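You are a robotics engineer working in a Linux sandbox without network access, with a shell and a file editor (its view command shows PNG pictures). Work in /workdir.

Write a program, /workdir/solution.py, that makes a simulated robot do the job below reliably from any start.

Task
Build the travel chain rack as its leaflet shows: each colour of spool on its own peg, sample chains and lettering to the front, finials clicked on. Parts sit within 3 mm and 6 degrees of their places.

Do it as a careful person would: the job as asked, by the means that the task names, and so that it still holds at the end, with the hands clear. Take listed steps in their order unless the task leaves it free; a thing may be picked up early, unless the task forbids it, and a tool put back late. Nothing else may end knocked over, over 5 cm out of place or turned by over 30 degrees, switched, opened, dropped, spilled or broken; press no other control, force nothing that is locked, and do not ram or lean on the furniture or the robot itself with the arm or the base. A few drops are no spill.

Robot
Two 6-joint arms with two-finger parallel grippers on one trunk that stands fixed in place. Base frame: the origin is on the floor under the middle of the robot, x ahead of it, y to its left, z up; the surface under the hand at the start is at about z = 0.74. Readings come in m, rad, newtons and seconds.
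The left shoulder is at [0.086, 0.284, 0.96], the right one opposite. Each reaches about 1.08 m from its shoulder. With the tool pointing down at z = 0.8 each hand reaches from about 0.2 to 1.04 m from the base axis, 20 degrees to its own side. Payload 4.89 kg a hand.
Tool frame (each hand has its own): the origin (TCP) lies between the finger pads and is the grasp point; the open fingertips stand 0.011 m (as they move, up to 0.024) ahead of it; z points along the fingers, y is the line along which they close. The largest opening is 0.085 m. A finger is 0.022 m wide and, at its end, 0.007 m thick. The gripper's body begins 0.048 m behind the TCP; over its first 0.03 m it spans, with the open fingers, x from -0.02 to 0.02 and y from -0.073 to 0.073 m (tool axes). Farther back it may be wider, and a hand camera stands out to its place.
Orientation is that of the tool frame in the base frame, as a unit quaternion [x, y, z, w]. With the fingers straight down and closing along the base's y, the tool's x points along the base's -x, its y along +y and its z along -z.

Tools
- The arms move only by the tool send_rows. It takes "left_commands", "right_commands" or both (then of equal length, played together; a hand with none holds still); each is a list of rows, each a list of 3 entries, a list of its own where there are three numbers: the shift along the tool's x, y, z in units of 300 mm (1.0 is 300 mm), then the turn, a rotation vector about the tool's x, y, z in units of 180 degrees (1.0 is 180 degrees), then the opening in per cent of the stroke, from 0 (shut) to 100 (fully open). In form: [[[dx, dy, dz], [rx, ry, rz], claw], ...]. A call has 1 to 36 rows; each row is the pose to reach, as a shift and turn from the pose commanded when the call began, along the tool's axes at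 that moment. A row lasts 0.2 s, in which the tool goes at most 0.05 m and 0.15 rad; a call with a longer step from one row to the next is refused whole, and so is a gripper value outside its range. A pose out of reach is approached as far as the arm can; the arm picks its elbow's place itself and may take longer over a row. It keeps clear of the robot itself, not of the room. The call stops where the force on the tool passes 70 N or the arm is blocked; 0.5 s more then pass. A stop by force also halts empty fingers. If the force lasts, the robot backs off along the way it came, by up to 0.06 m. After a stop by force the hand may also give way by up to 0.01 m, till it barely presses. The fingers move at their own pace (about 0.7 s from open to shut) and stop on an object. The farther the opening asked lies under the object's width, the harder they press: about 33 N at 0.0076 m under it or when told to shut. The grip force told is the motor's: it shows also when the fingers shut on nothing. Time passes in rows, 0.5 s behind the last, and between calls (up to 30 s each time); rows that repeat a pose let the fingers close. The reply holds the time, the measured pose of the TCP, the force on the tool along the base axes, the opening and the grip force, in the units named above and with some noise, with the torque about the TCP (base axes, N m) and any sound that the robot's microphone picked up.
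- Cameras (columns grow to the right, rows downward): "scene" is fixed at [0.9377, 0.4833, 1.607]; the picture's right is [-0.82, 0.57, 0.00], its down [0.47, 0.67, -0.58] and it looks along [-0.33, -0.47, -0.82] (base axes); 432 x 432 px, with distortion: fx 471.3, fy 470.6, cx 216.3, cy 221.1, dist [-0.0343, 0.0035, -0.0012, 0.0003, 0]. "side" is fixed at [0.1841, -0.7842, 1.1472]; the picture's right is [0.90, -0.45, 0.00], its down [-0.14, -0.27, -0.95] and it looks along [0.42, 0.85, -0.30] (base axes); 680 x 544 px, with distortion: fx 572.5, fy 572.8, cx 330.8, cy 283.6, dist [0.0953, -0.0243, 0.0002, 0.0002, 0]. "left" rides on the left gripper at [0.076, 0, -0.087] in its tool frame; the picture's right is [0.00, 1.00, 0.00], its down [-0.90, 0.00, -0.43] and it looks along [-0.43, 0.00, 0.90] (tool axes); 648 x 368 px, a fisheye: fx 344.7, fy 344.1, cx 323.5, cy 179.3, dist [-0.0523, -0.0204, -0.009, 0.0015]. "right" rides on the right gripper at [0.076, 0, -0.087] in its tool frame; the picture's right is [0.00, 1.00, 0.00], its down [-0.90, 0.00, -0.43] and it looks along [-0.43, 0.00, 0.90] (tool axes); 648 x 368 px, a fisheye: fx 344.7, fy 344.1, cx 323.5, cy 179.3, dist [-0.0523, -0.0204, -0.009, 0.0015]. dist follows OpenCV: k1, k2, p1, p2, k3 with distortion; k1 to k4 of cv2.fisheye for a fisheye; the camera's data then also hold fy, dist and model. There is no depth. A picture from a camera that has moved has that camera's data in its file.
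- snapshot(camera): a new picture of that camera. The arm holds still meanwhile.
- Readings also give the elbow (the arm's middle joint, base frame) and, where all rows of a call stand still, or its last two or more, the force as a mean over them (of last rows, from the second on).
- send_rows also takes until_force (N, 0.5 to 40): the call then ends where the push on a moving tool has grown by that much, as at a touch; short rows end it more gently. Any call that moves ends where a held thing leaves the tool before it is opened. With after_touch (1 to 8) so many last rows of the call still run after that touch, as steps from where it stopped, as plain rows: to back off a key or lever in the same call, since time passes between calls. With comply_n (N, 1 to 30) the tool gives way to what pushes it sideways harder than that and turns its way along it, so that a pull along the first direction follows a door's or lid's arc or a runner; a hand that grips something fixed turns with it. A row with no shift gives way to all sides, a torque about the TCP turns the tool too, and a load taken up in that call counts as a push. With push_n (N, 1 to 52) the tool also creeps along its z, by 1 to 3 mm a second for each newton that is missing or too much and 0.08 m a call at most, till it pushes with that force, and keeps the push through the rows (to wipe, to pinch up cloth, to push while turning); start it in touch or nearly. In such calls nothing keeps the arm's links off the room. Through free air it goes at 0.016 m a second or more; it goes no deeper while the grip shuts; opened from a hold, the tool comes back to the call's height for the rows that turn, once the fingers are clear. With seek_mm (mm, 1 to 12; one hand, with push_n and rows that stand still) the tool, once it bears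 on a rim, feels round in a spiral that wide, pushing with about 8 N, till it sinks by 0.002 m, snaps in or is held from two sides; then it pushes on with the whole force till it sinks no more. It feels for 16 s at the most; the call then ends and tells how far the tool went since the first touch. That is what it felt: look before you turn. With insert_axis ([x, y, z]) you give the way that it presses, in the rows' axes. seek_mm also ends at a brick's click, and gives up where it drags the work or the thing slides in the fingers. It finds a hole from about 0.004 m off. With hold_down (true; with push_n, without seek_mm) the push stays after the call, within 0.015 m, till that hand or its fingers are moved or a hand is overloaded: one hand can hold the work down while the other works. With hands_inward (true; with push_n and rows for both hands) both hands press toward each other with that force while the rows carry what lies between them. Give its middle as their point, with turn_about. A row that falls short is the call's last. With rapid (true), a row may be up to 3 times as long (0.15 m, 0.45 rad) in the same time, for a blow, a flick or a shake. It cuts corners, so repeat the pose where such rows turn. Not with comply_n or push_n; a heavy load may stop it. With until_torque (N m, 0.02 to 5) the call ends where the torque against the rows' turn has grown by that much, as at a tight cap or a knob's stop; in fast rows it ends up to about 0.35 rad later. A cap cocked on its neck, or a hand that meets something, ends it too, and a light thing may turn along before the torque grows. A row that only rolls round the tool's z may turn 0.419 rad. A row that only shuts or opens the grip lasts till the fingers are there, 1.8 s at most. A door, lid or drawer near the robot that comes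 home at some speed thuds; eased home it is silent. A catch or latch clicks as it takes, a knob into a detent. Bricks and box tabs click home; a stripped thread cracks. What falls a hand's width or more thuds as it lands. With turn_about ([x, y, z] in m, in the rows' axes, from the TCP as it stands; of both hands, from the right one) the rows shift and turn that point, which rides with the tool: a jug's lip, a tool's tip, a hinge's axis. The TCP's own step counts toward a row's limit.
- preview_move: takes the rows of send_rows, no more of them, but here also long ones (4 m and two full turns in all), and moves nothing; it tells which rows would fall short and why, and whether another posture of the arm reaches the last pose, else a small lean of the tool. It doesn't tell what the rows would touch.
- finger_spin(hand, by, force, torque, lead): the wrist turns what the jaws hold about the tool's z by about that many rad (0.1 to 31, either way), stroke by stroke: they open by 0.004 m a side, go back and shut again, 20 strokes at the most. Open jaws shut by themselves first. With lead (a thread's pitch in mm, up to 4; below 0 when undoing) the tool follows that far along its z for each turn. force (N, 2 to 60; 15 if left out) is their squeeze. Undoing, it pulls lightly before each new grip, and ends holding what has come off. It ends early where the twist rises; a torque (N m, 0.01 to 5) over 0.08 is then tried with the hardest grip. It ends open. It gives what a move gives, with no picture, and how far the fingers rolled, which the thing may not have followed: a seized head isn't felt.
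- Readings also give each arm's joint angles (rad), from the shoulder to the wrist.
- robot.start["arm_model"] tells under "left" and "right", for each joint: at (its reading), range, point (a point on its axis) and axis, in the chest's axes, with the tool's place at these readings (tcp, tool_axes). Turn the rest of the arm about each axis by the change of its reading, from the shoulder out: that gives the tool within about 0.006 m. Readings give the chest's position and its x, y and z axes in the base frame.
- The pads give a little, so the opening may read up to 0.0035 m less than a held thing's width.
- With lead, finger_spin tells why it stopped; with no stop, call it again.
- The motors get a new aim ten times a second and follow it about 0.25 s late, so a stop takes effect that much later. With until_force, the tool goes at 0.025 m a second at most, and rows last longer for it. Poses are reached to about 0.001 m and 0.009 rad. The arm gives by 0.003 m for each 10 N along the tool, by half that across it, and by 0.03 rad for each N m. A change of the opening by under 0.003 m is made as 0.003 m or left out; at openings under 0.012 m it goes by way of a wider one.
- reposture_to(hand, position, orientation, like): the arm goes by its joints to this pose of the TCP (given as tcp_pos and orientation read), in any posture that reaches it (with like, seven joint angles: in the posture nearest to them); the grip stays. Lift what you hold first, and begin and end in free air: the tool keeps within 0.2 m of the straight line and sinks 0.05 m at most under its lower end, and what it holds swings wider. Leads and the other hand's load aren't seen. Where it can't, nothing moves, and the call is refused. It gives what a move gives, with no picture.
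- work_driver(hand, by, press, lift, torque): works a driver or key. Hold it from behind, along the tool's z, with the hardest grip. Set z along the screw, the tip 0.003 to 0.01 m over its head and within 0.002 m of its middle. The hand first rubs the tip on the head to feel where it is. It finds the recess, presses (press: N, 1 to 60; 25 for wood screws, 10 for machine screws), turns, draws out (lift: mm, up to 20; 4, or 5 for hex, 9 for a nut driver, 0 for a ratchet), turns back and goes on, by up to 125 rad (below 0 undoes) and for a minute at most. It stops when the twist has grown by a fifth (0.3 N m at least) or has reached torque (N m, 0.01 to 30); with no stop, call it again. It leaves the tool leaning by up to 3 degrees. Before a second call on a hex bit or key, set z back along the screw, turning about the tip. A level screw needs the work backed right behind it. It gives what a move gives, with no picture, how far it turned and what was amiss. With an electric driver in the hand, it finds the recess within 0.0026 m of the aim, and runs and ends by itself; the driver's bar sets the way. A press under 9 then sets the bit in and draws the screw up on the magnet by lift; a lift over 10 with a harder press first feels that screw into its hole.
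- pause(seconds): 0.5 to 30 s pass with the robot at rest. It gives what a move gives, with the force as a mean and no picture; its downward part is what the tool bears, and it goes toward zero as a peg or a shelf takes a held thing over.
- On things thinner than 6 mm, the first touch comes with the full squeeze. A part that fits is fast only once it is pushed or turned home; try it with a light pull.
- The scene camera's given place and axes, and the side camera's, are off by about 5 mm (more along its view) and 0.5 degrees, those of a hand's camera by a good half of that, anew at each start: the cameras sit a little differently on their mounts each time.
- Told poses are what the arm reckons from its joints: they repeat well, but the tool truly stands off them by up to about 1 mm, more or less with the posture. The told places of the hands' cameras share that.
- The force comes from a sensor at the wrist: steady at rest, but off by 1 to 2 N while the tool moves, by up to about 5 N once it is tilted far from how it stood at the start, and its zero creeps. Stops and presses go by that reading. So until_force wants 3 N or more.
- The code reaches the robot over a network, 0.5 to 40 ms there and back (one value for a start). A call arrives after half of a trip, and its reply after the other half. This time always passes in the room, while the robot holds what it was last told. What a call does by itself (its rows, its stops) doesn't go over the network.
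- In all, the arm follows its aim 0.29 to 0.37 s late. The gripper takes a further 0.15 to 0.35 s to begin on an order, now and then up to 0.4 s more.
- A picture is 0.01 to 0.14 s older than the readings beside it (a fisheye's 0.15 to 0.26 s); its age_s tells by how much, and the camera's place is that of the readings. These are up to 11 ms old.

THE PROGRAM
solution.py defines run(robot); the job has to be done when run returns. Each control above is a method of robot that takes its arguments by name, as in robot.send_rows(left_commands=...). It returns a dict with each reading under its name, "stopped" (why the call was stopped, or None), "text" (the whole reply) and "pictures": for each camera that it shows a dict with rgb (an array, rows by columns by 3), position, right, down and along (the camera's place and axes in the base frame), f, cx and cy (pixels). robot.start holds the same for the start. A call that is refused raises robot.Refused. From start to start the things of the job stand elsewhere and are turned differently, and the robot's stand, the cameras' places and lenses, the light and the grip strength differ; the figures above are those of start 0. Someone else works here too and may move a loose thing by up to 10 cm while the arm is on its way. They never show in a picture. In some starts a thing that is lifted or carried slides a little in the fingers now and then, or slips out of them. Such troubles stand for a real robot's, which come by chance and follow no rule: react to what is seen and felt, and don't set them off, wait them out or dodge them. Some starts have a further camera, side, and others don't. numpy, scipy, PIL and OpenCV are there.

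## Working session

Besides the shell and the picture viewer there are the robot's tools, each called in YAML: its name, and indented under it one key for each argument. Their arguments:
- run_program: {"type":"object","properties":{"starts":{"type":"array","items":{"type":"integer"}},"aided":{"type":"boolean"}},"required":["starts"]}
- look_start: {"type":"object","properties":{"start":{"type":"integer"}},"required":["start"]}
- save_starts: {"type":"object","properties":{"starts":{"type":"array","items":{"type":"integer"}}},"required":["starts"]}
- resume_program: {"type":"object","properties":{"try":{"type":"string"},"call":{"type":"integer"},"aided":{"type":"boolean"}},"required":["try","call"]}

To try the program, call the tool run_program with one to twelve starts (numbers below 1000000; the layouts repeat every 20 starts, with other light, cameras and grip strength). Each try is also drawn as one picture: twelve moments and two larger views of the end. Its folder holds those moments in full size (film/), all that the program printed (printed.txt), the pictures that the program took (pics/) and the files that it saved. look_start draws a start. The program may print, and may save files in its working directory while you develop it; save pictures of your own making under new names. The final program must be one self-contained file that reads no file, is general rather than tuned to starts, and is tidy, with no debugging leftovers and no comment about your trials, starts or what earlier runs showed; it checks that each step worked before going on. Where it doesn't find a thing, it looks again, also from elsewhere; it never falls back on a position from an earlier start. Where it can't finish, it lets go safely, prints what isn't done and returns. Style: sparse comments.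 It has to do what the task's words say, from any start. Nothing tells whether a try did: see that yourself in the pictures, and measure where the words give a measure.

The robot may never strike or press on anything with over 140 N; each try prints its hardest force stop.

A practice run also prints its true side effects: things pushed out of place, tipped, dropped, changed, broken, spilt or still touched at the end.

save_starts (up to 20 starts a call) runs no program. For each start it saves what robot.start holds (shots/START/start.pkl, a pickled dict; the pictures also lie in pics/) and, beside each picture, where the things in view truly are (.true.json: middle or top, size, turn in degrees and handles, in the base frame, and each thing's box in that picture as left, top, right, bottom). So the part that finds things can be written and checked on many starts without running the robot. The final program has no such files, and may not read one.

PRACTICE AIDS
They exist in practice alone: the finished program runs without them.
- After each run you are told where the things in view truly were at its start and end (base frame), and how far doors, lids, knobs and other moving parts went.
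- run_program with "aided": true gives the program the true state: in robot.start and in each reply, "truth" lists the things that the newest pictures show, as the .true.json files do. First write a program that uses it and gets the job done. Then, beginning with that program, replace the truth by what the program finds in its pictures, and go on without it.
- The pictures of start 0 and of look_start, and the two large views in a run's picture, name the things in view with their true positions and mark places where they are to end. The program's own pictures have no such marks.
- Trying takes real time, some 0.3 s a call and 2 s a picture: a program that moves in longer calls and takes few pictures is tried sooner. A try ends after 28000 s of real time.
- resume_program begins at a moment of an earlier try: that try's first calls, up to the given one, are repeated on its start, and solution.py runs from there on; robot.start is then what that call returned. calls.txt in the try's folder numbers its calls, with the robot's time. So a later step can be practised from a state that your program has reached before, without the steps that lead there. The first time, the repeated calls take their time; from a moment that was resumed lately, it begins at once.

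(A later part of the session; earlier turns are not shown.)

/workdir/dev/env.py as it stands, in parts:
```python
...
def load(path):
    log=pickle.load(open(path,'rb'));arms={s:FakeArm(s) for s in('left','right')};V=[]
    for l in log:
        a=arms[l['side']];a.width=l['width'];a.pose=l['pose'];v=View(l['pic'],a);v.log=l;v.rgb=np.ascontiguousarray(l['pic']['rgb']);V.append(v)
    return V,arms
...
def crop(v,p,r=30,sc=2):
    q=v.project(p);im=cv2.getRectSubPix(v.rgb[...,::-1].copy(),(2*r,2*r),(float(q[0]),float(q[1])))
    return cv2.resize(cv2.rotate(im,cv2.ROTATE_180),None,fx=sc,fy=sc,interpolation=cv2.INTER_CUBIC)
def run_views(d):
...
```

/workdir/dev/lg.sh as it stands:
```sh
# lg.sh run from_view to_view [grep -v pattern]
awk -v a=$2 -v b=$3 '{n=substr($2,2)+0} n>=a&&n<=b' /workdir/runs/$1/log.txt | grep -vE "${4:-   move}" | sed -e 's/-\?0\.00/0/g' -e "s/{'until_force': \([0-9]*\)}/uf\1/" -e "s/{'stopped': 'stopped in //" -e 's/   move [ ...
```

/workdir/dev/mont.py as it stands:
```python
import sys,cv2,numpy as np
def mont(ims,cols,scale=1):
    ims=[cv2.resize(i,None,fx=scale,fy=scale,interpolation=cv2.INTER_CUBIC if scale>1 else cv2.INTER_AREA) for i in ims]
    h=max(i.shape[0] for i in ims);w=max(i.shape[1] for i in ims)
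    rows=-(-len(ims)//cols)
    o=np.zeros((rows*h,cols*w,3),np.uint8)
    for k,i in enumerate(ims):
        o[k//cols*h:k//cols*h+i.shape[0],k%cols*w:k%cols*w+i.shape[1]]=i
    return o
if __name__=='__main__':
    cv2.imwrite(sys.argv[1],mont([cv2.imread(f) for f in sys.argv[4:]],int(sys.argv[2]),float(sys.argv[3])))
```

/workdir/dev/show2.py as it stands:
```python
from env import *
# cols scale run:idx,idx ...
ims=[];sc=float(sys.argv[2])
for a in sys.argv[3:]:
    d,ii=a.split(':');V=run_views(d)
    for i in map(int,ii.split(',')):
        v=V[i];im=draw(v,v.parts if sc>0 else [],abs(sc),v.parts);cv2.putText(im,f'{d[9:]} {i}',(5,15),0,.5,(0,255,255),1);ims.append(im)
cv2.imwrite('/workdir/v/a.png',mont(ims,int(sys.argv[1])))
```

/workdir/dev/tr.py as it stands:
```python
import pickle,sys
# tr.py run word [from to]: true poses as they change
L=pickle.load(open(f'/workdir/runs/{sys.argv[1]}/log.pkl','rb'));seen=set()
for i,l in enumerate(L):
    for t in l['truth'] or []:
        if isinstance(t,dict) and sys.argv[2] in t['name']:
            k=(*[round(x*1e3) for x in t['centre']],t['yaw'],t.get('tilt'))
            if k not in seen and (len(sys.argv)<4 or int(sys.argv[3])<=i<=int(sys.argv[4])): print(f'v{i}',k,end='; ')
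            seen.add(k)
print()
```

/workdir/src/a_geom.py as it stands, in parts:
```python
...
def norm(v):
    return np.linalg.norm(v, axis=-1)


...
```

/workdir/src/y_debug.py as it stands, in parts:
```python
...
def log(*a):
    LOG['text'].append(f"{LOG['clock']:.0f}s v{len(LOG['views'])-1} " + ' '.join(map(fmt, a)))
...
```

View /workdir/v/a.png

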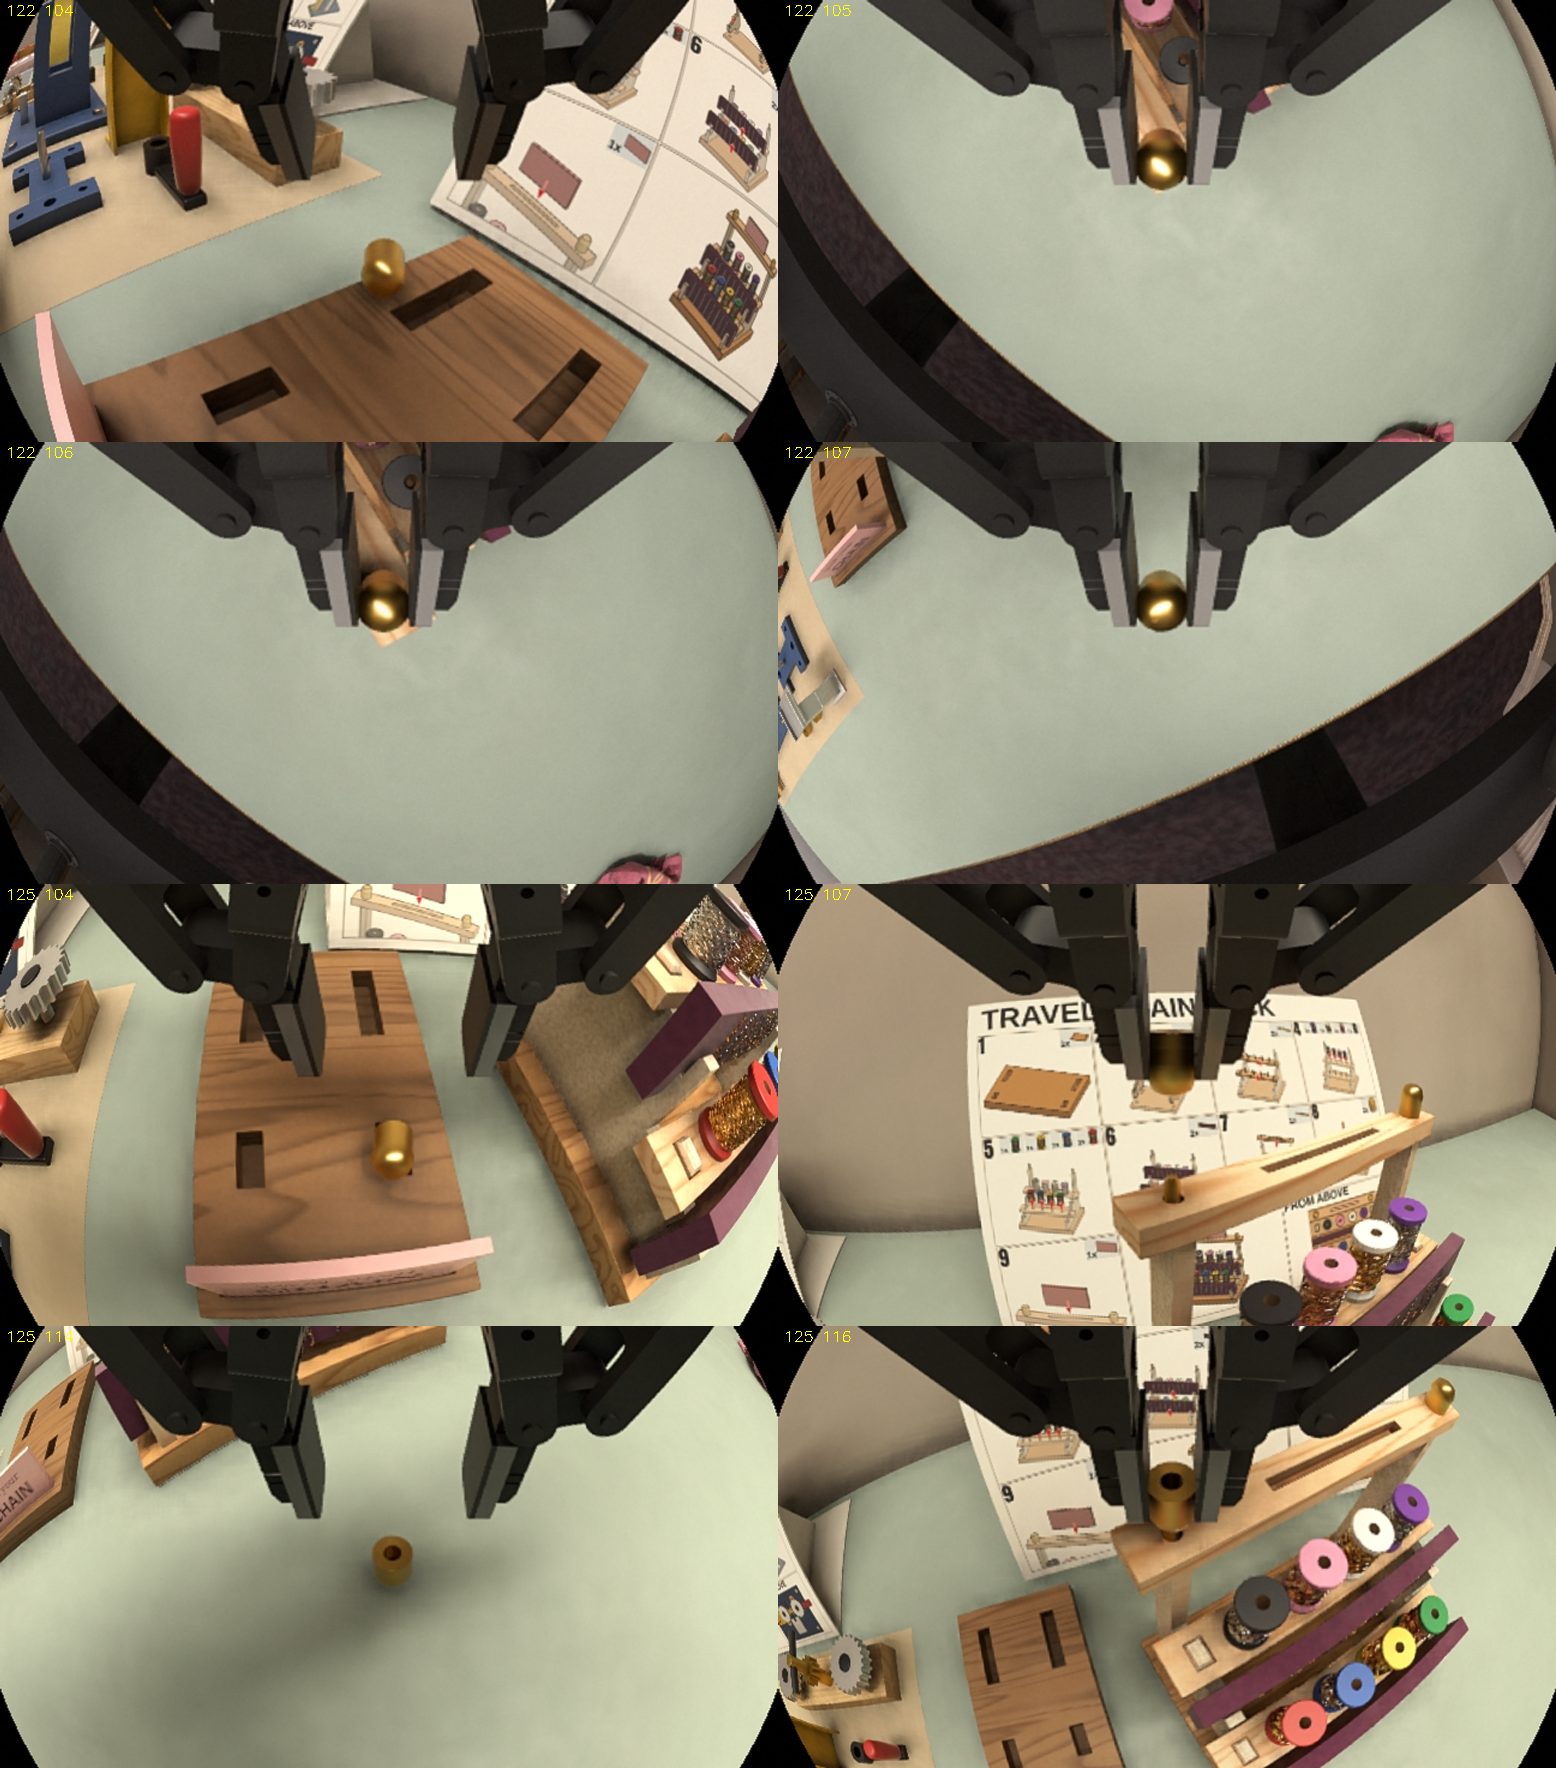

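```bash
cd /workdir && export OMP_NUM_THREADS=1; grep -n 'TROUBLE\|SLIDE' runs/015_start133/log.txt | cut -d' ' -f2- | head -14; f=runs/015_start133/log.txt; n=$(grep -n 'TROUBLE the bar does' $f | head -1 | cut -d: -f1); head -n $n $f | grep -v '   move' | tail -n 30 | grep -v confirm | cut -d' ' -f2- | cut -c1-130 | head -12; n=$(grep -n 'TROUBLE DROP finial' $f | tail -1 | cut -d: -f1); tail -n +$n $f | grep -v '   move' | grep -v 'confirm [bcs]' | cut -d' ' -f2- | cut -c1-170 | head -28
```

```text
v21 == SLIDE shelf 1.40
v29 == SLIDE black spool 17.28
v37 == SLIDE white spool 5.98
v53 == SLIDE yellow spool 3.24
v63 TROUBLE the bar does not go onto its seat
v73 TROUBLE DROP bar
v86 TROUBLE DROP finial
v95 TROUBLE DROP finial
v104 TROUBLE the finial slipped out
v120 TROUBLE the finial is not on its seat
v120 TROUBLE there is no way to take and place the finial
v120 TROUBLE there is no way to take and place the finial
v120 TROUBLE there is no way to take and place the finial
v120 TROUBLE there is no way to take and place the finial
v62 in hand 0.84 [0.83 -0.07 0.00 -0.00 0.00 -0.02] 0.97 [2.4 -0.10 0.05 -0.00 0.76 -0.05] 14.00
v63 in hand 0.80 [0.08 0.03 -0.01 0.00 0.00 -0.02] 0.96 [2.2 0.05 -0.72 -0.00 0.19 0.00] 14.00
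v63 inserted [0.00 0.00 0.00] 14.69 [-0.21 -0.21 14.7] [0.41 0.80 0.60]
v63 inserted [-1.2 0.00 0.00] 14.79 [-0.61 -0.10 14.8] [-0.20 0.40 1.0]
v63 inserted [1.2 0.00 0.00] 14.79 [-0.31 0.08 14.8] [0.01 0.90 0.60]
v63 inserted [-2.4 0.00 0.00] 14.99 [0.19 0.20 15.0] [0.10 0.50 0.70]
v63 inserted [2.4 0.00 0.00] 14.89 [-0.11 0.07 14.9] [0.30 -0.00 1.1]
v63 inserted [0.00 -1.2 0.00] 14.99 [-0.12 0.38 15.0] [0.10 0.50 0.30]
v63 inserted [0.00 1.2 0.00] 28.89 [-0.00 0.48 28.9] [0.00 0.10 0.90]
v63 inserted [-1.2 -1.2 0.00] 19.49 [0.37 -0.81 19.5] [-0.39 0.70 1.2]
v63 inserted [-1.2 1.2 0.00] 18.69 [-0.51 -0.40 18.7] [-0.00 -0.20 0.20]
v63 inserted [1.2 -1.2 0.00] 15.59 [0.08 0.77 15.6] [0.31 0.80 -1.3]
v95 TROUBLE DROP finial
v99 refind finial [(0.93, '[740.0 237.1 751.0]', 0), (0.46, '[608.7 480.4 748.0]', 90), (0.44, '[894.8 460.6 751.0]', 0)]
v99 == plan finial to (-90, 66, 205) cost 2.62 left [0.00 0.00 17.8] (c1.6 lean 10 open 24 drop 0 roll -83 str 595) (c0.2 lean 10 open 22 drop 0 roll -5 str 707)
v100 confirm finial 1 1.00 [0.24 0.28 -0.00 -0.00 -0.00 -0.00]
v101 in hand 0.89 [-0.52 -0.00 0.00 0.00 -0.00 -0.00] 0.79 [-1.00 -0.01 0.85 0.00 -0.51 -0.00] 16.70
v102 in hand 0.88 [0.23 -0.03 0.02 0.00 0.00 -0.00] 0.89 [-0.44 -0.03 1.2 0.00 -0.67 -0.00] 16.70
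v102 inserted [0.00 0.00 0.00] 1.13 [0.11 0.31 1.1] [-0.21 -0.78 1.6]
v103 confirm finial 1 0.95 [0.33 1.1 -0.00 -0.00 -0.00 0.00]
v103 pressed 22 [0.11 -0.91 -1.1] [-1.8 -0.50 21.7] ['snap']
v103 == plan finial to None cost 3.29 left [0.00 6.9 -0.26] (c1.7 lean 20 open 38 drop 0 roll -5 str 318) (c0.0 lean 20 open 22 drop 0 roll 0 str 416)
v104 confirm finial 1 0.81 [-0.01 -0.00 0.59 -0.00 0.16 0.00]
v104 TROUBLE the finial slipped out
v108 refind finial [(0.55, '[581.0 325.7 748.0]', 90), (0.51, '[602.4 425.8 751.0]', 0), (0.48, '[763.3 460.1 748.0]', 90)]
v108 hunted [(0.44, '[581.0 325.7 748.0]', 90), (0.54, '[579.2 324.4 756.2]', 1), (0.45, '[579.5 324.2 755.3]', 2), (0.33, '[580.8 324.1 752.3]', 22)]
v112 refind finial [(0.57, '[580.2 325.1 748.0]', 90), (0.57, '[763.3 460.6 748.0]', 90), (0.54, '[603.4 479.9 748.0]', 90)]
v112 hunted [(0.46, '[580.2 325.1 748.0]', 90), (0.67, '[579.0 324.6 756.5]', 2), (0.66, '[579.0 324.6 756.3]', 2), (0.66, '[579.0 324.6 756.7]', 2)]
v112 == plan finial to (90, 66, 205) cost 4.64 left [-8.3 0.00 17.8] (c1.2 lean 47 open 38 drop 0 roll -33 str 316) (c0.7 lean 45 open 22 drop 0 roll -0 str 661)
v113 confirm finial 1 0.71 [-1.3 0.05 0.04 0.00 -0.00 0.00]
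v114 in hand 0.33 [-0.33 -0.01 -0.01 0.00 -0.00 -0.00] 0.16 [23.0 -0.09 20.6 -0.00 1.1 0.00] 16.00
v115 in hand 0.29 [-0.40 0.01 -0.01 0.00 0.00 -0.01] 0.62 [7.9 0.03 -0.69 -0.01 0.85 0.01] 16.00
v115 inserted [0.00 0.00 0.00] 7.76 [0.07 -0.58 7.8] [2.0 -1.2 0.10]
v115 inserted [-1.2 0.00 0.00] 8.66 [0.26 -0.01 8.7] [1.7 -1.1 0.60]
v115 inserted [1.2 0.00 0.00] 7.66 [-0.83 0.51 7.7] [2.3 -1.1 0.60]
v115 inserted [-2.4 0.00 0.00] 8.76 [0.90 -0.44 8.8] [1.8 -1.3 -0.50]
v115 inserted [2.4 0.00 0.00] 0.46 [-0.52 -0.13 0.46] [1.4 -0.60 3.8]
v116 confirm finial 1 0.38 [1.8 -1.2 0.00 0.00 0.00 -0.00]
v120 confirm finial 1 0.43 [-2.6 0.60 -0.00 0.00 -0.00 0.00]
v120 refind finial [(0.23, '[870.7 -136.8 751.0]', 0), (0.02, '[820.9 -244.9 751.0]', 0)]
```

```bash
cd /workdir && export OMP_NUM_THREADS=1; sh dev/lg.sh 015_start133 60 66 '   move|inserted' 170; python dev/tr.py 015_start133 bar 58 70;  python dev/show2.py 2 1.2 015_start133:62,63,104,113 015_start130:107,108 
```

```text
v60 confirm green spool 1 0.92 [0 -0.08 0 0 0 0]
v60 == plan bar to (0, 4.2, 78) cost 2.03 right [-40.0 0 54.0] (c0.0 lean 0 open 36 drop 0 roll -0 str 701) (c1.0 lean 0 open 20 drop 3 roll 111 str 683)
v61 confirm bar 1 0.93 [-1.3 0.19 0 0 0 -0.03]
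v62 in hand 0.84 [0.83 -0.07 0 0 0 -0.02] 0.97 [2.4 -0.10 0.05 0 0.76 -0.05] 14.00
v62 confirm base 13 0.86 [-0.20 -0.18 0 0 0 -0.06]
v62 confirm cheek 1 0.96 [-0.03 0.22 0 0 0 0.03]
v62 confirm cheek 1 0.96 [0.22 0.06 0 0 0 0.02]
v63 in hand 0.80 [0.08 0.03 -0.01 0 0 -0.02] 0.96 [2.2 0.05 -0.72 0 0.19 0] 14.00
v63 confirm base 13 0.80 [-0.09 -0.05 0 0 0 0]
v63 confirm cheek 1 0.89 [-0.01 -0.01 0 0 0 0.03]
v63 confirm cheek 1 0.82 [0.01 -0.10 0 0 0 0.01]
v63 TROUBLE the bar does not go onto its seat
v64 in hand 0.77 [0.07 0 0.01 0 0 0.07] 0.81 [0.17 -0.01 -0.01 0 -2.8 0.07] 14.00
v62 (723, -60, 935, -89.0, 2); v63 (723, -62, 875, -89.0, 2); v64 (484, 5, 804, 45.0, 2); v65 (484, 5, 766, 45.0, 0); v70 (723, -59, 937, -89.0, 1); Traceback (most recent call last):
  File "/workdir/dev/show2.py", line 7, in <module>
    v=V[i];im=draw(v,v.parts if sc>0 else [],abs(sc),v.parts);cv2.putText(im,f'{d[9:]} {i}',(5,15),0,.5,(0,255,255),1);ims.append(im)
      ~^^^
IndexError: list index out of range
```

View /workdir/v/a.png

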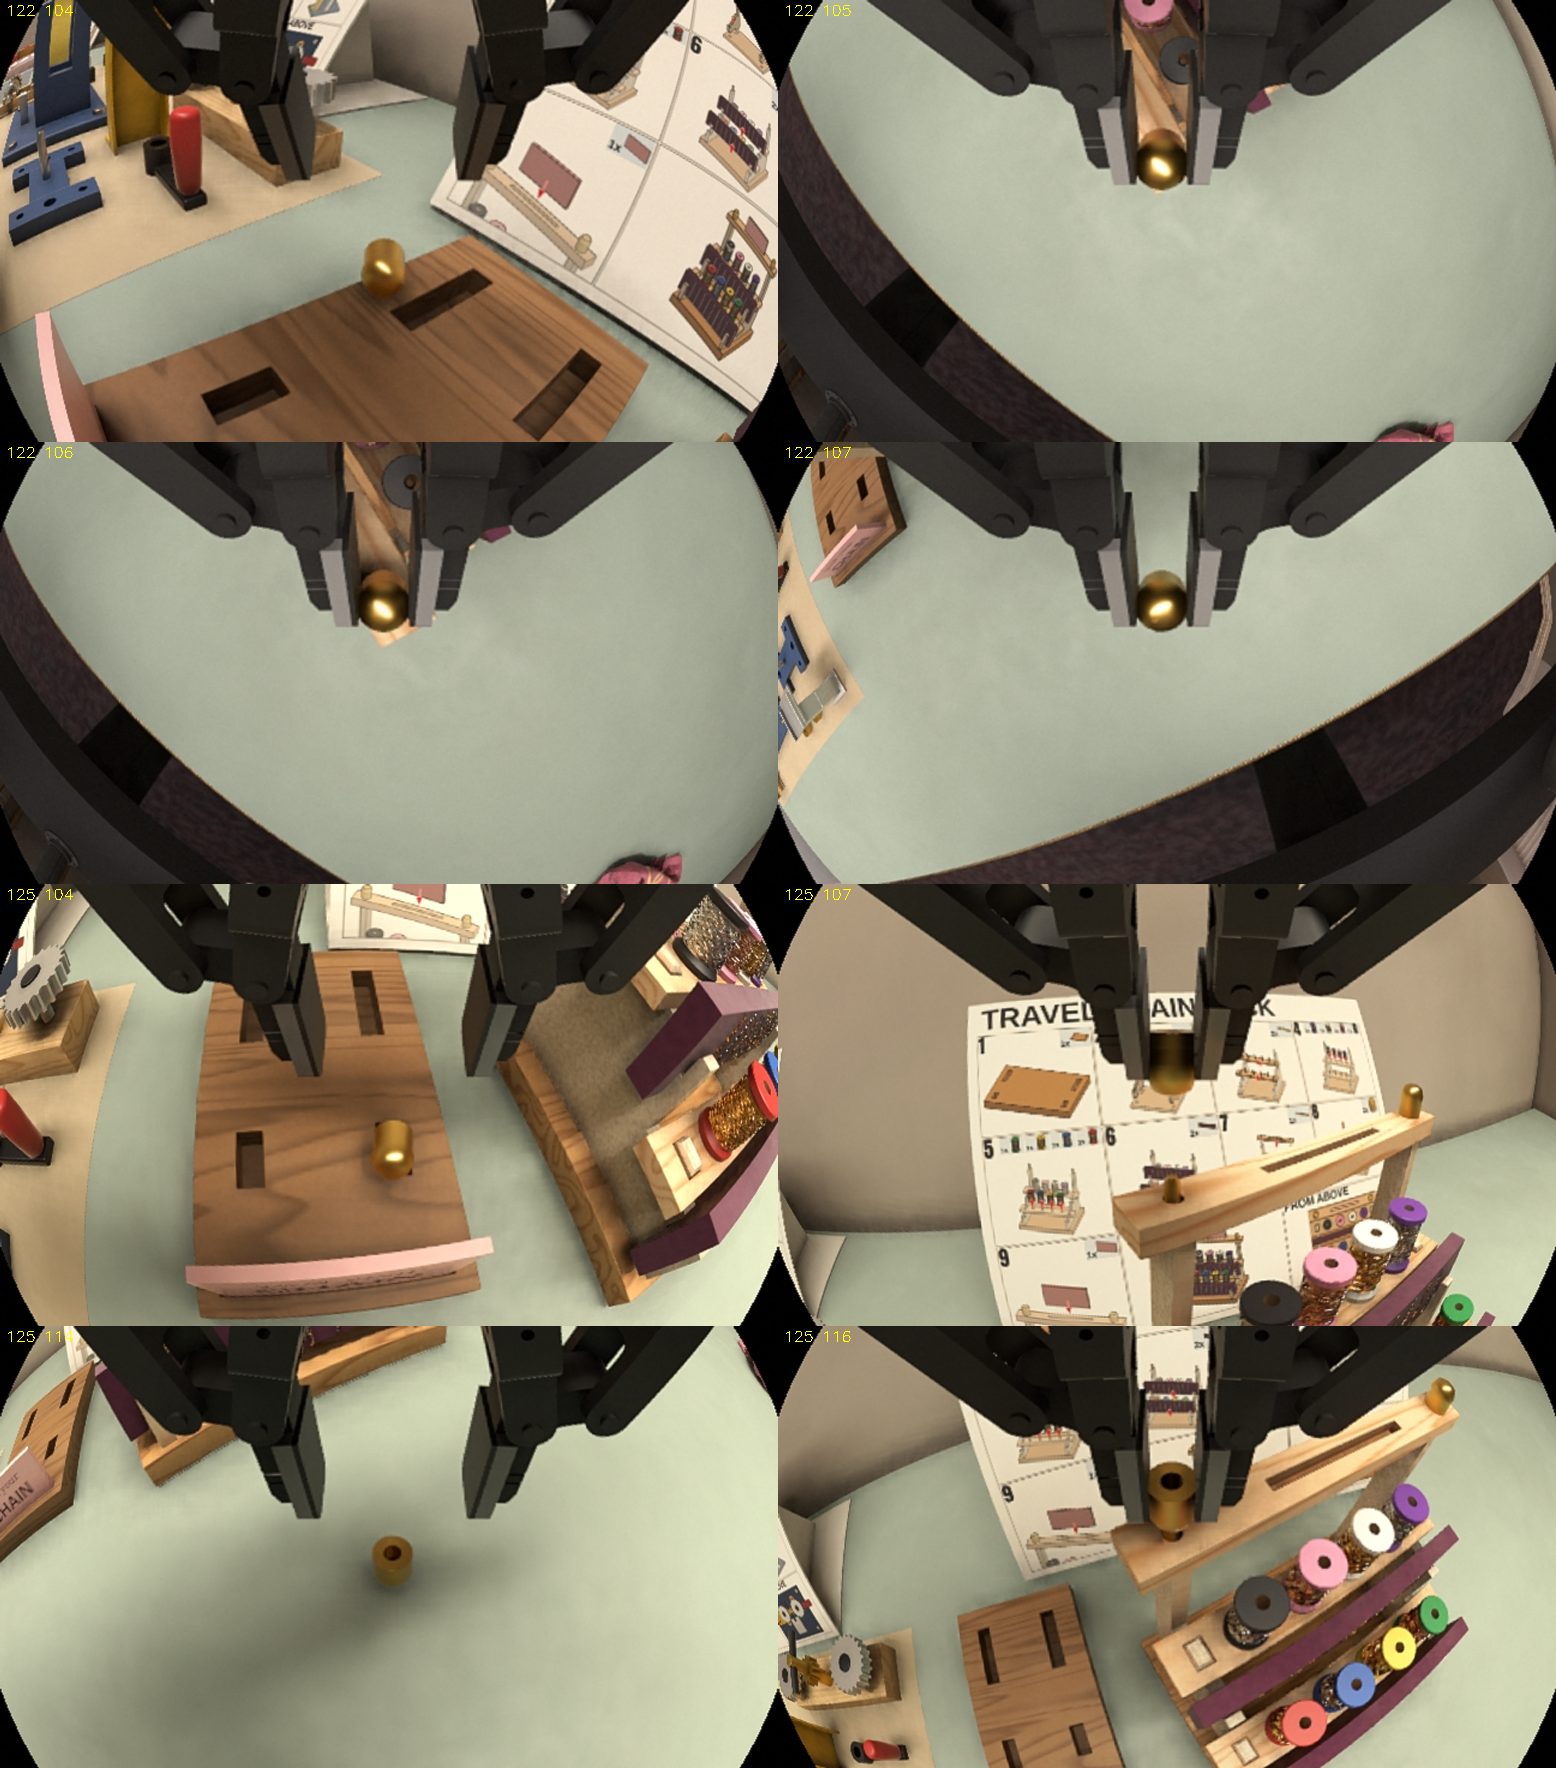

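```bash
cd /workdir && export OMP_NUM_THREADS=1; sh dev/lg.sh 015_start133 63 63 'confirm|hand' 120 | grep inserted | tail -10; python - <<'E'
import pickle
L=pickle.load(open('runs/015_start133/log.pkl','rb'))
for i in (61,62,63):
    for t in L[i]['truth']:
        if isinstance(t,dict) and any(w in t['name'] for w in ('bar','base','cheek')): print(i,t['name'],t['centre'],t['yaw'],t.get('tilt'))
    for p in L[i]['parts']:
        if p[0] in('bar','base'): print('   est',p[0],p[1][:3,3].round(1),p[3])
E
python dev/show2.py 2 1.2 015_start133:61,62,63,104
```

```text
v63 inserted [1.2 1.2 0] 14.99 [-0.31 -0.42 15.0] [0 0 0.40]
v63 inserted [-2.4 -1.2 0] 14.49 [-0.02 0.50 14.5] [0.60 0.20 1.9]
v63 inserted [-2.4 1.2 0] 14.29 [-0.31 -0.90 14.3] [0.20 0.10 -0.40]
v63 inserted [2.4 -1.2 0] 14.29 [0.38 0.76 14.3] [-0.39 1.5 -0.20]
v63 inserted [2.4 1.2 0] 14.39 [0.09 -0.44 14.4] [-0.50 0.30 0.80]
v63 inserted [-3.6 0 0] 14.19 [-0.11 0.51 14.2] [0.20 0.50 0.50]
v63 inserted [3.6 0 0] 14.19 [0.08 -0.44 14.2] [-0.20 0.20 -0.60]
v63 inserted [-3.6 -1.2 0] 18.29 [-0.32 0.21 18.3] [-0.60 -0.20 0.50]
v63 inserted [-3.6 1.2 0] 18.29 [-0.31 -0.39 18.3] [0.60 0.60 0.40]
v63 inserted [3.6 -1.2 0] 16.39 [-0.12 0.66 16.4] [-0.70 0.01 -1.4]
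61 travel rack base [0.718, -0.059, 0.75] -90.0 0
61 stepped plywood cheek [0.717, 0.031, 0.851] -90.0 0
61 stepped plywood cheek [0.719, -0.149, 0.851] -90.0 0
61 velvet sample bar [0.903, -0.401, 0.766] 14.0 0
61 velvet sample bar [0.902, -0.336, 0.766] -3.0 0
   est base [718.2 -60.  740. ] (0, 0, 0)
   est bar [ 900.6 -336.4  740. ] None
   est bar [ 903.9 -402.1  740. ] None
62 travel rack base [0.718, -0.059, 0.75] -90.0 0
62 stepped plywood cheek [0.717, 0.031, 0.851] -90.0 0
62 stepped plywood cheek [0.719, -0.149, 0.851] -90.0 0
62 velvet sample bar [0.903, -0.401, 0.766] 14.0 0
62 velvet sample bar [0.723, -0.06, 0.935] -89.0 2
   est base [718.  -59.8 740. ] (0, 0, 0)
   est bar [722.6 -56.9 910.4] None
   est bar [ 903.9 -402.1  740. ] None
63 travel rack base [0.718, -0.059, 0.75] -90.0 0
63 stepped plywood cheek [0.717, 0.031, 0.851] -90.0 0
63 stepped plywood cheek [0.719, -0.149, 0.851] -90.0 0
63 velvet sample bar [0.903, -0.401, 0.766] 14.0 0
63 velvet sample bar [0.723, -0.062, 0.875] -89.0 2
   est base [717.9 -59.7 740. ] (0, 0, 0)
   est bar [723.1 -56.6 851.2] None
   est bar [ 903.9 -402.1  740. ] None
```

View /workdir/v/a.png

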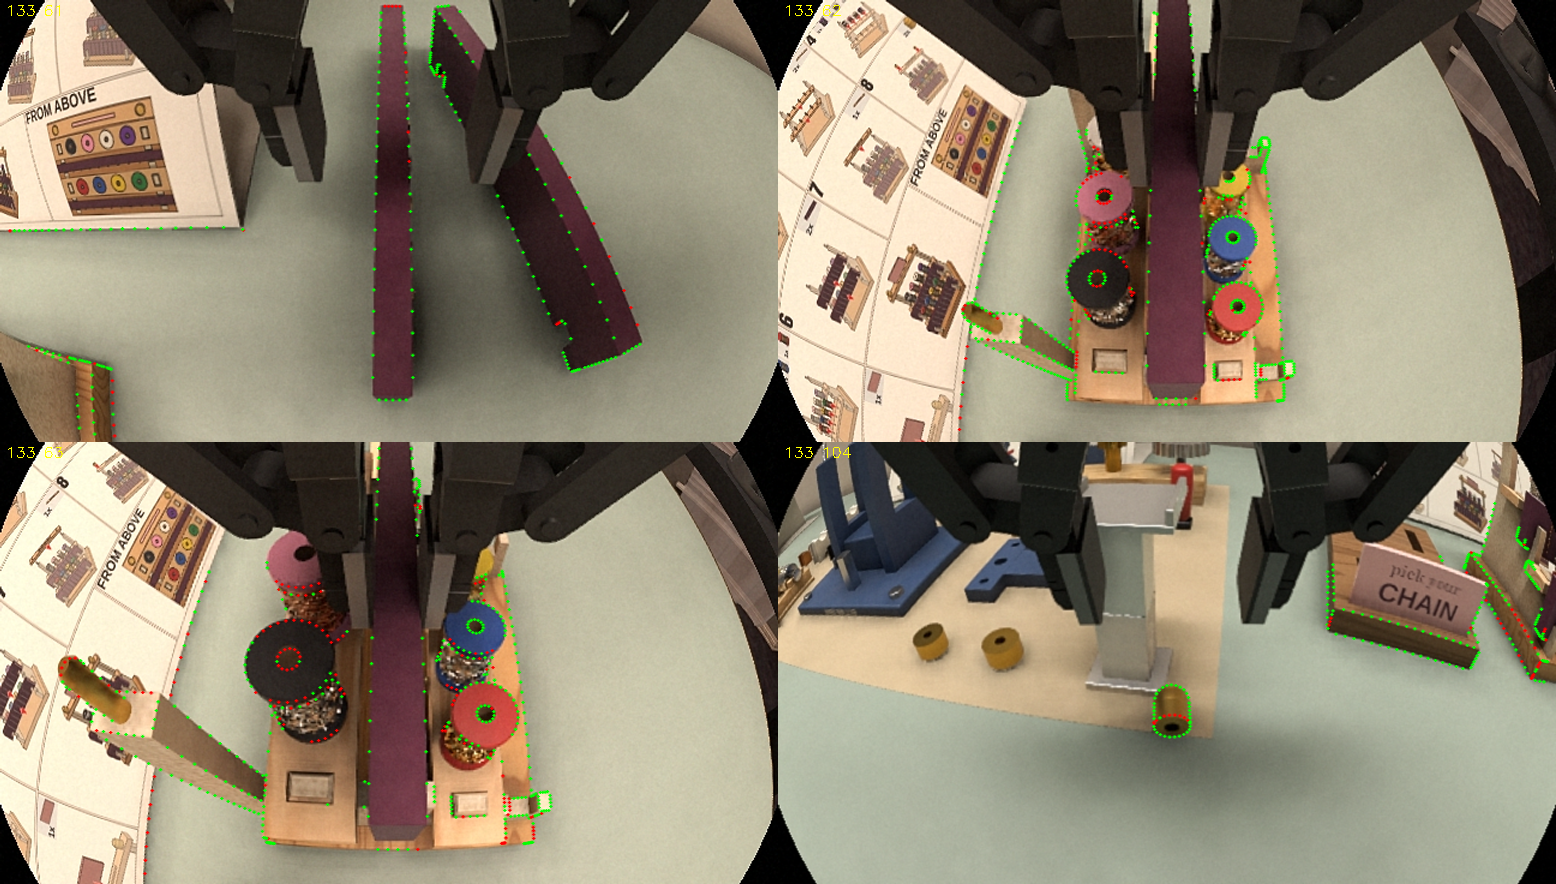

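```bash
cd /workdir && cat > dev/nud.py <<'E'
import glob,sys,re,collections
S=collections.defaultdict(list)
for f in sorted(g for a in sys.argv[1:] for g in glob.glob(f'/workdir/runs/{a}/log.txt')):
    cur=None;seq=[]
    for l in list(open(f))+['0s v0 == plan end']:
        w=l.split()
        if '== plan' in l:
            if seq: S[cur].append((f.split('/')[-2],seq))
            cur='spool' if 'spool' in l else w[4];seq=[]
        elif 'inserted' in l:
            n=[float(x) for x in re.findall(r'-?\d+\.\d+',l)];seq.append((n[0],n[1],n[3],w[1]))
for k,v in S.items():
    print(k,len(v),'first-try',sum(len(s)==1 for _,s in v),'short',[round(x,1) for x in __import__('numpy').percentile([s[-1][2] for _,s in v],[0,10,50,90,100])])
    for r,s in v:
        if len(s)>1: print('    ',r,s[0][3],len(s),'first',s[0][2],'last',s[-1][:3])
E
python dev/nud.py '01[2-5]_*'
```

```text
cheek 83 first-try 60 short [np.float64(-0.3), np.float64(-0.1), np.float64(0.2), np.float64(13.3), np.float64(41.8)]
     012_start62 v23 20 first 18.63 last (4.8, -1.2, 20.03)
     012_start72 v19 3 first 14.11 last (-2.4, 0.0, 1.21)
     012_start76 v15 12 first 16.17 last (-2.4, -1.2, 2.37)
     012_start76 v21 4 first 12.39 last (-2.4, 0.0, 1.29)
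     013_start67 v15 2 first 11.73 last (-1.2, 0.0, 0.23)
     013_start78 v15 2 first 10.85 last (-1.2, 0.0, 0.25)
     014_start114 v19 20 first 27.13 last (3.6, -1.2, 19.13)
     014_start114 v23 20 first 35.37 last (3.6, -1.2, 35.57)
     014_start114 v27 20 first 39.16 last (3.6, -1.2, 38.86)
     014_start114 v31 20 first 38.84 last (3.6, -1.2, 38.94)
     014_start114 v35 20 first 38.7 last (3.6, -1.2, 38.7)
     014_start114 v39 20 first 38.87 last (3.6, -1.2, 38.57)
     014_start114 v43 20 first 41.8 last (3.6, -1.2, 41.8)
     014_start117 v15 2 first 10.63 last (-1.2, 0.0, 0.03)
     015_start122 v20 3 first 11.52 last (1.2, 0.0, 0.02)
     015_start125 v15 13 first 17.05 last (-2.4, 1.2, 4.25)
     015_start125 v19 4 first 16.5 last (-2.4, 0.0, 3.6)
     015_start126 v15 20 first 13.52 last (3.6, -1.2, 14.82)
     015_start130 v15 4 first 15.79 last (-2.4, 0.0, 2.89)
     015_start131 v15 2 first 15.6 last (-1.2, 0.0, 2.8)
     015_start131 v24 3 first 14.28 last (-2.4, 0.0, 1.18)
     015_start133 v19 2 first 17.74 last (-1.2, 0.0, 7.44)
     015_start137 v19 2 first 7.56 last (-1.2, 0.0, 6.86)
shelf 70 first-try 70 short [np.float64(-0.4), np.float64(-0.2), np.float64(0.1), np.float64(0.7), np.float64(5.5)]
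spool 253 first-try 248 short [np.float64(-1.7), np.float64(0.2), np.float64(0.6), np.float64(1.1), np.float64(3.6)]
     013_start64 v56 3 first 26.35 last (1.2, 0.0, 1.05)
     014_start108 v42 2 first 26.41 last (-1.2, 0.0, 0.41)
     014_start113 v46 2 first 26.93 last (-1.2, 0.0, 0.93)
     015_start120 v68 5 first 26.25 last (2.4, 0.0, 0.75)
     015_start130 v38 3 first 25.65 last (1.2, 0.0, -0.55)
bar 63 first-try 53 short [np.float64(2.1), np.float64(2.4), np.float64(3.0), np.float64(3.4), np.float64(16.4)]
     012_start65 v63 2 first 13.22 last (-1.2, 0.0, 2.82)
     012_start76 v69 2 first 13.67 last (-1.2, 0.0, 3.37)
     013_start64 v113 2 first 13.9 last (-1.2, 0.0, 3.0)
     013_start67 v106 2 first 14.32 last (-1.2, 0.0, 3.42)
     014_start108 v74 2 first 13.87 last (-1.2, 0.0, 3.17)
     014_start119 v67 2 first 7.81 last (-1.2, 0.0, 3.61)
     015_start120 v84 2 first 13.08 last (-1.2, 0.0, 2.98)
     015_start133 v63 20 first 14.69 last (3.6, -1.2, 16.39)
     015_start134 v82 2 first 14.88 last (-1.2, 0.0, 3.18)
     015_start137 v68 16 first 15.6 last (-3.6, 0.0, 3.2)
rail 31 first-try 31 short [np.float64(-1.5), np.float64(-0.6), np.float64(-0.1), np.float64(0.2), np.float64(0.9)]
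finial 72 first-try 58 short [np.float64(-1.1), np.float64(-0.2), np.float64(1.1), np.float64(1.7), np.float64(14.6)]
     013_start63 v90 3 first 7.18 last (1.2, 0.0, -0.22)
     014_start101 v75 3 first 9.0 last (1.2, 0.0, 1.7)
     014_start108 v86 3 first 7.3 last (1.2, 0.0, -0.6)
     014_start109 v75 3 first 7.83 last (1.2, 0.0, 0.03)
     014_start113 v91 3 first 7.72 last (1.2, 0.0, 0.02)
     015_start120 v102 3 first 8.93 last (1.2, 0.0, 1.63)
     015_start122 v106 20 first 6.1 last (3.6, -1.2, 13.3)
     015_start125 v108 20 first 13.38 last (3.6, -1.2, 11.08)
     015_start125 v116 20 first 14.35 last (3.6, -1.2, 14.55)
     015_start125 v128 20 first 14.65 last (3.6, -1.2, 14.45)
     015_start125 v136 20 first 13.29 last (3.6, -1.2, 13.39)
     015_start131 v90 2 first 4.49 last (-1.2, 0.0, -1.11)
     015_start133 v115 5 first 7.76 last (2.4, 0.0, 0.46)
     015_start134 v101 5 first 7.65 last (2.4, 0.0, 0.25)
sign 23 first-try 23 short [np.float64(-0.4), np.float64(-0.3), np.float64(-0.0), np.float64(0.9), np.float64(3.3)]
```

```bash
cd /workdir && export OMP_NUM_THREADS=1; cat dev/env.py; grep -n "def rests" -A16 src/d_find.py; grep -n "def merit_of" -A22 src/d_find.py;  grep -n "def settle" -A22 src/d_find.py; grep -n "def likeness" -B22 -A10 src/d_find.py
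```

```text
import glob,sys,pickle,json,time,os
sys.path.insert(0,'/workdir/dev')
from mont import mont
for f in sorted(glob.glob('/workdir/src/[a-y]*.py')):
    exec(compile(open(f).read(),f,'exec'))
np.set_printoptions(precision=2,suppress=True,linewidth=170)
class FakeArm:
    def __init__(s,side): s.mount=MOUNT.copy(); s.side=side; s.level=0.
def draw(view,parts,sc=2,others=()):
    im=cv2.resize(view.rgb[...,::-1],None,fx=sc,fy=sc,interpolation=cv2.INTER_CUBIC)
    for part in parts:
        t=Trace(view,part,3,without(others,part))
        if not t.count: continue
        m,w=t.misses(1.5)
        for p,mm,ww in zip(t.pixels,m,w):
            q=(p+.5)*sc-.5
            cv2.circle(im,(int(q[0]*16),int(q[1]*16)),16 if sc>1 else 8,(0,255,0) if abs(mm)<.8 and ww>.5 else (0,0,255),-1,cv2.LINE_AA,4)
    return cv2.rotate(im,cv2.ROTATE_180)
KIND={'travel':'base','stepped':'cheek','peg':'shelf','velvet':'bar','grooved':'rail'}
def truth_parts(things):
    out=[]
    for t in things:
        w=t['name'].split()[0];k=KIND.get(w,'spool')
        p=Part(k,shift(t['centre'][0]*1e3,t['centre'][1]*1e3,t['foot_top_z'][0]*1e3)@turn('z',t['yaw']))
        if k=='spool': p.colour=w
        out.append(p)
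    return out
def load(path):
    log=pickle.load(open(path,'rb'));arms={s:FakeArm(s) for s in('left','right')};V=[]
    for l in log:
        a=arms[l['side']];a.width=l['width'];a.pose=l['pose'];v=View(l['pic'],a);v.log=l;v.rgb=np.ascontiguousarray(l['pic']['rgb']);V.append(v)
    return V,arms
def truth_of(s): return truth_parts(json.load(open(f'/workdir/shots/{s%20}/pics/000_scene.true.json'))['things'])
SURV={int(f.split('start')[1].split('/')[0]):f for f in sorted(glob.glob('/workdir/runs/00[678]_*/log.pkl'))}
def cached(s):
    V,arms=load(SURV[s]);A,K=pickle.load(open(f'/workdir/v/k{s}.pkl','rb'))
    for k,a in arms.items(): a.mount,a.level,a.cast=A[k]
    return V,arms,[Part(*k) for k in K]
def crop(v,p,r=30,sc=2):
    q=v.project(p);im=cv2.getRectSubPix(v.rgb[...,::-1].copy(),(2*r,2*r),(float(q[0]),float(q[1])))
    return cv2.resize(cv2.rotate(im,cv2.ROTATE_180),None,fx=sc,fy=sc,interpolation=cv2.INTER_CUBIC)
def run_views(d):
    out=[]
    for l in pickle.load(open(glob.glob(f'/workdir/runs/{d}/log.pkl')[-1],'rb')):
        a=FakeArm(l['side']);a.mount,a.level,a.cast=l['cal'];a.width=l['width'];a.pose=l['pose']
        pic=dict(l['pic']);pic['rgb']=cv2.imdecode(pic['rgb'],1);v=View(pic,a);v.rgb=pic['rgb'];v.log=l
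        v.parts=[]
        for k,p,c,s in l.get('parts',[]): q=Part(k,p,None,c);q.seat=None if s is None else tuple(s);v.parts.append(q)
        out.append(v)
    return out
def surveyed(d):
    V=run_views(d);n=13 if int(d[:3])>10 else 11;P=[v.parts for v in V if v.parts][0];f=f'/workdir/v/cal{d}.pkl'
    cal=pickle.load(open(f,'rb')) if os.path.exists(f) else {}
    for side in ('left','right'):
        a=FakeArm(side);S=[v for v in V[:n] if v.arm.side==side]
        for v in S: v.arm=a
        if side not in cal: calibrate_roughly(a,S);calibrate(a,S,P);cal[side]=a.mount,a.cast
        a.mount,a.cast=cal[side]
    pickle.dump(cal,open(f,'wb'));return V[:n],P
def mk_view(l):
    a=FakeArm(l['side']);a.mount,a.level,a.cast=l['cal'];a.width=l['width'];a.pose=l['pose']
    pic=dict(l['pic']);pic['rgb']=cv2.imdecode(pic['rgb'],1);v=View(pic,a);v.rgb=pic['rgb'];v.log=l;v.parts=mk_parts(l.get('parts',[]));return v
def mk_parts(L):
    out=[]
    for k,p,c,s in L: q=Part(k,p,None,c);q.seat=None if s is None else tuple(s);out.append(q)
    return out
def case(f):
    c=pickle.load(open(f,'rb'));cl=Clutter.__new__(Clutter);cl.bounds,fl=pickle.load(open(f"/workdir/v/clut_{c['run']}.pkl",'rb'));cl.field=np.float32(fl)
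    p=Part(c['kind'],c['pose'],None,c['colour']);p.origin=c.get('origin',shift(z=-22)@p.pose)
    return p,[mk_view(l) for l in c['views']],mk_parts(c['others']),cl,c['true']
181:def rests(kind):
182-    """The poses in which a part can lie on the table, upright first."""
183-    solid = SOLIDS[kind]
184-    turns = [turn(axis, angle) for axis, angle in FALLS.get(kind, ())]
185-    return [np.eye(4)] + [shift(*-apply(t, solid.middle)[:2], -apply(t, solid.skin)[:, 2].min()) @ t for t in turns]
186-
187-
188-def find(sample, count, views, known, chart, lying=(np.eye(4),), riders=()):
189-    """Up to count parts like the sample, best first, each in a list with what rides on it."""
190-    found = []
191-    for rest in lying:
192-        for pose in chart.spots(views, sample.kind, rest, 2 * count + 8):
193-            for flip in (0, 180) if riders else (0,):
194-                about = shift(*sample.solid.middle)
195-                part = sample.at(pose @ about @ turn('z', flip) @ inv(about))
196-                group = [part] + [Part(rider, part.pose @ seat) for rider, seat in riders]
197-                if not overlaps(part, known) and resembles(part, views, known + group) > 0.3:
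176:def merit_of(part, share, views, others):
177-    seen = len({t.view for t in traces([part], views, 1, others)})
178-    return share * resembles(part, views, others) * min(1, (seen + 2) / (min(len(views), 3) + 2))
179-
180-
181-def rests(kind):
182-    """The poses in which a part can lie on the table, upright first."""
183-    solid = SOLIDS[kind]
184-    turns = [turn(axis, angle) for axis, angle in FALLS.get(kind, ())]
185-    return [np.eye(4)] + [shift(*-apply(t, solid.middle)[:2], -apply(t, solid.skin)[:, 2].min()) @ t for t in turns]
186-
187-
188-def find(sample, count, views, known, chart, lying=(np.eye(4),), riders=()):
189-    """Up to count parts like the sample, best first, each in a list with what rides on it."""
190-    found = []
191-    for rest in lying:
192-        for pose in chart.spots(views, sample.kind, rest, 2 * count + 8):
193-            for flip in (0, 180) if riders else (0,):
194-                about = shift(*sample.solid.middle)
195-                part = sample.at(pose @ about @ turn('z', flip) @ inv(about))
196-                group = [part] + [Part(rider, part.pose @ seat) for rider, seat in riders]
197-                if not overlaps(part, known) and resembles(part, views, known + group) > 0.3:
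198-                    share = settle(group, views, 20 if part.kind == 'easel' else 5, known)
128:def settle(parts, views, slack, others):
129-    """Fits things that stand on a level support, in place; gives the agreement."""
130-    first = parts[0]
131-    carrier = shift(*first.middle) @ turn('z', bearing(first.pose[:, 0 if abs(first.pose[2, 0]) < 0.7 else 1]))
132-    spin = 0 if first.kind in ROUND and tilt(first.pose) < 20 else np.degrees(slack / first.solid.radius)
133-    move, share = fit(parts, views, carrier, (slack, slack, 0, 0, 0, min(spin, 12)), others)
134-    for part in parts:
135-        part.pose = move @ part.pose
136-    return share
137-
138-
139-def overlaps(part, others, share=0.04):
140-    core = apply(part.pose, part.solid.core)
141-    return any((other.distance(core) < 0).mean() > share for other in others)
142-
143-
144-def hues_at(points, views, others):
145-    return np.concatenate([view.hues(points, others) for view in views])
146-
147-
148-def paint_misfits(part, views, others):
149-    """How unlike each paint the upper sides of a spool's flanges look."""
150-    points = np.concatenate([ring(12) * r + (0, 0, z) for r, z in ((8.5, 0), (8.5, 43), (13.5, 2.2), (13.5, 40.8))])
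10-    'finial': ((0.35, -0.75, -0.7), (0.2, 0.35, 0.6)),
11-    'stand': ((0.35, -0.22, -0.7), (0.14, 0.12, 0.35)),
12-    'easel': ((0.1, 0.04, 0.1), (0.06, 0.07, 0.4)),
13-    'table': ((0.01, -0.005, -0.2), (0.035, 0.035, 0.3)),
14-    'mat': ((0.17, -0.12, -0.15), (0.035, 0.03, 0.3)),
15-}
16-PAINTS = {
17-    'green': (-0.49, -0.33, -0.32), 'white': (0.06, 0.06, 0.36), 'red': (0.88, 0.02, -0.31),
18-    'black': (0.07, 0.08, -0.61), 'purple': (0.39, 0.62, -0.12), 'blue': (-0.19, 0.51, -0.19),
19-    'yellow': (0.1, -0.59, 0.05), 'pink': (0.26, 0.19, 0.24),
20-}
21-LOOKS.update({paint: (hue, (0.06 + 0.25 * norm(hue[:2]),) * 2 + (0.4,)) for paint, hue in PAINTS.items()})
22-ROUND = ('spool', 'finial')
23-# kind, count and the merit from which a find is sure
24-STOCK = (('base', 1, 0.5), ('stand', 1, 0.5), ('easel', 1, 0.4), ('bar', 2, 0.5), ('shelf', 2, 0.5), ('rail', 1, 0.5),
25-         ('spool', 8, 0.55), ('finial', 2, 0.7))
26-FALLS = {
27-    'spool': [('y', 90)], 'finial': [('y', 90)], 'cheek': [('y', 90), ('y', -90)], 'bar': [('x', 90), ('x', 180)],
28-    'shelf': [('x', 90), ('x', 120)], 'rail': [('x', 90), ('x', 180)], 'sign': [('x', 90)],
29-}
30-
31-
32:def likeness(hues, kind):
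33-    if kind not in LOOKS:
34-        return np.ones(hues.shape[:-1], np.float32)
35-    middle, spread = np.float32(LOOKS[kind])
36-    return 1 / (1 + ((((hues - middle) / spread) ** 2).sum(-1) / 3) ** 3)
37-
38-
39-def edges_of(hue, like, faint):
40-    """Edges beside a colour, as complex numbers with twice their direction."""
41-    slope = sum(part * cv2.Sobel(hue, -1, *order) for part, order in ((1 / 8, (0, 1)), (1j / 8, (1, 0))))
42-    doubled = (slope ** 2).sum(-1)
```

```bash
cd /workdir && export OMP_NUM_THREADS=1; cat > dev/fin1.py <<'E'
from env import *
ims=[]
for d,ii in (('015_start122',(104,106,97,98)),('015_start125',(104,114,116,107)),('015_start133',(104,113,114,102))):
    V=run_views(d)
    for i in ii:
        v=V[i];F=[p for p in v.parts if p.kind=='finial']
        p=min(F,key=lambda p:norm(p.middle-v.tool[:3,3]))
        if i==107: p=[q for q in F if q is not p][0]
        r=int(345*16/norm(p.middle-v.eye))
        ims.append(cv2.resize(crop(v,p.middle,r,4),(220,220)))
cv2.imwrite('/workdir/v/a.png',mont(ims,6))
E
python dev/fin1.py
```

```text
(no output)
```

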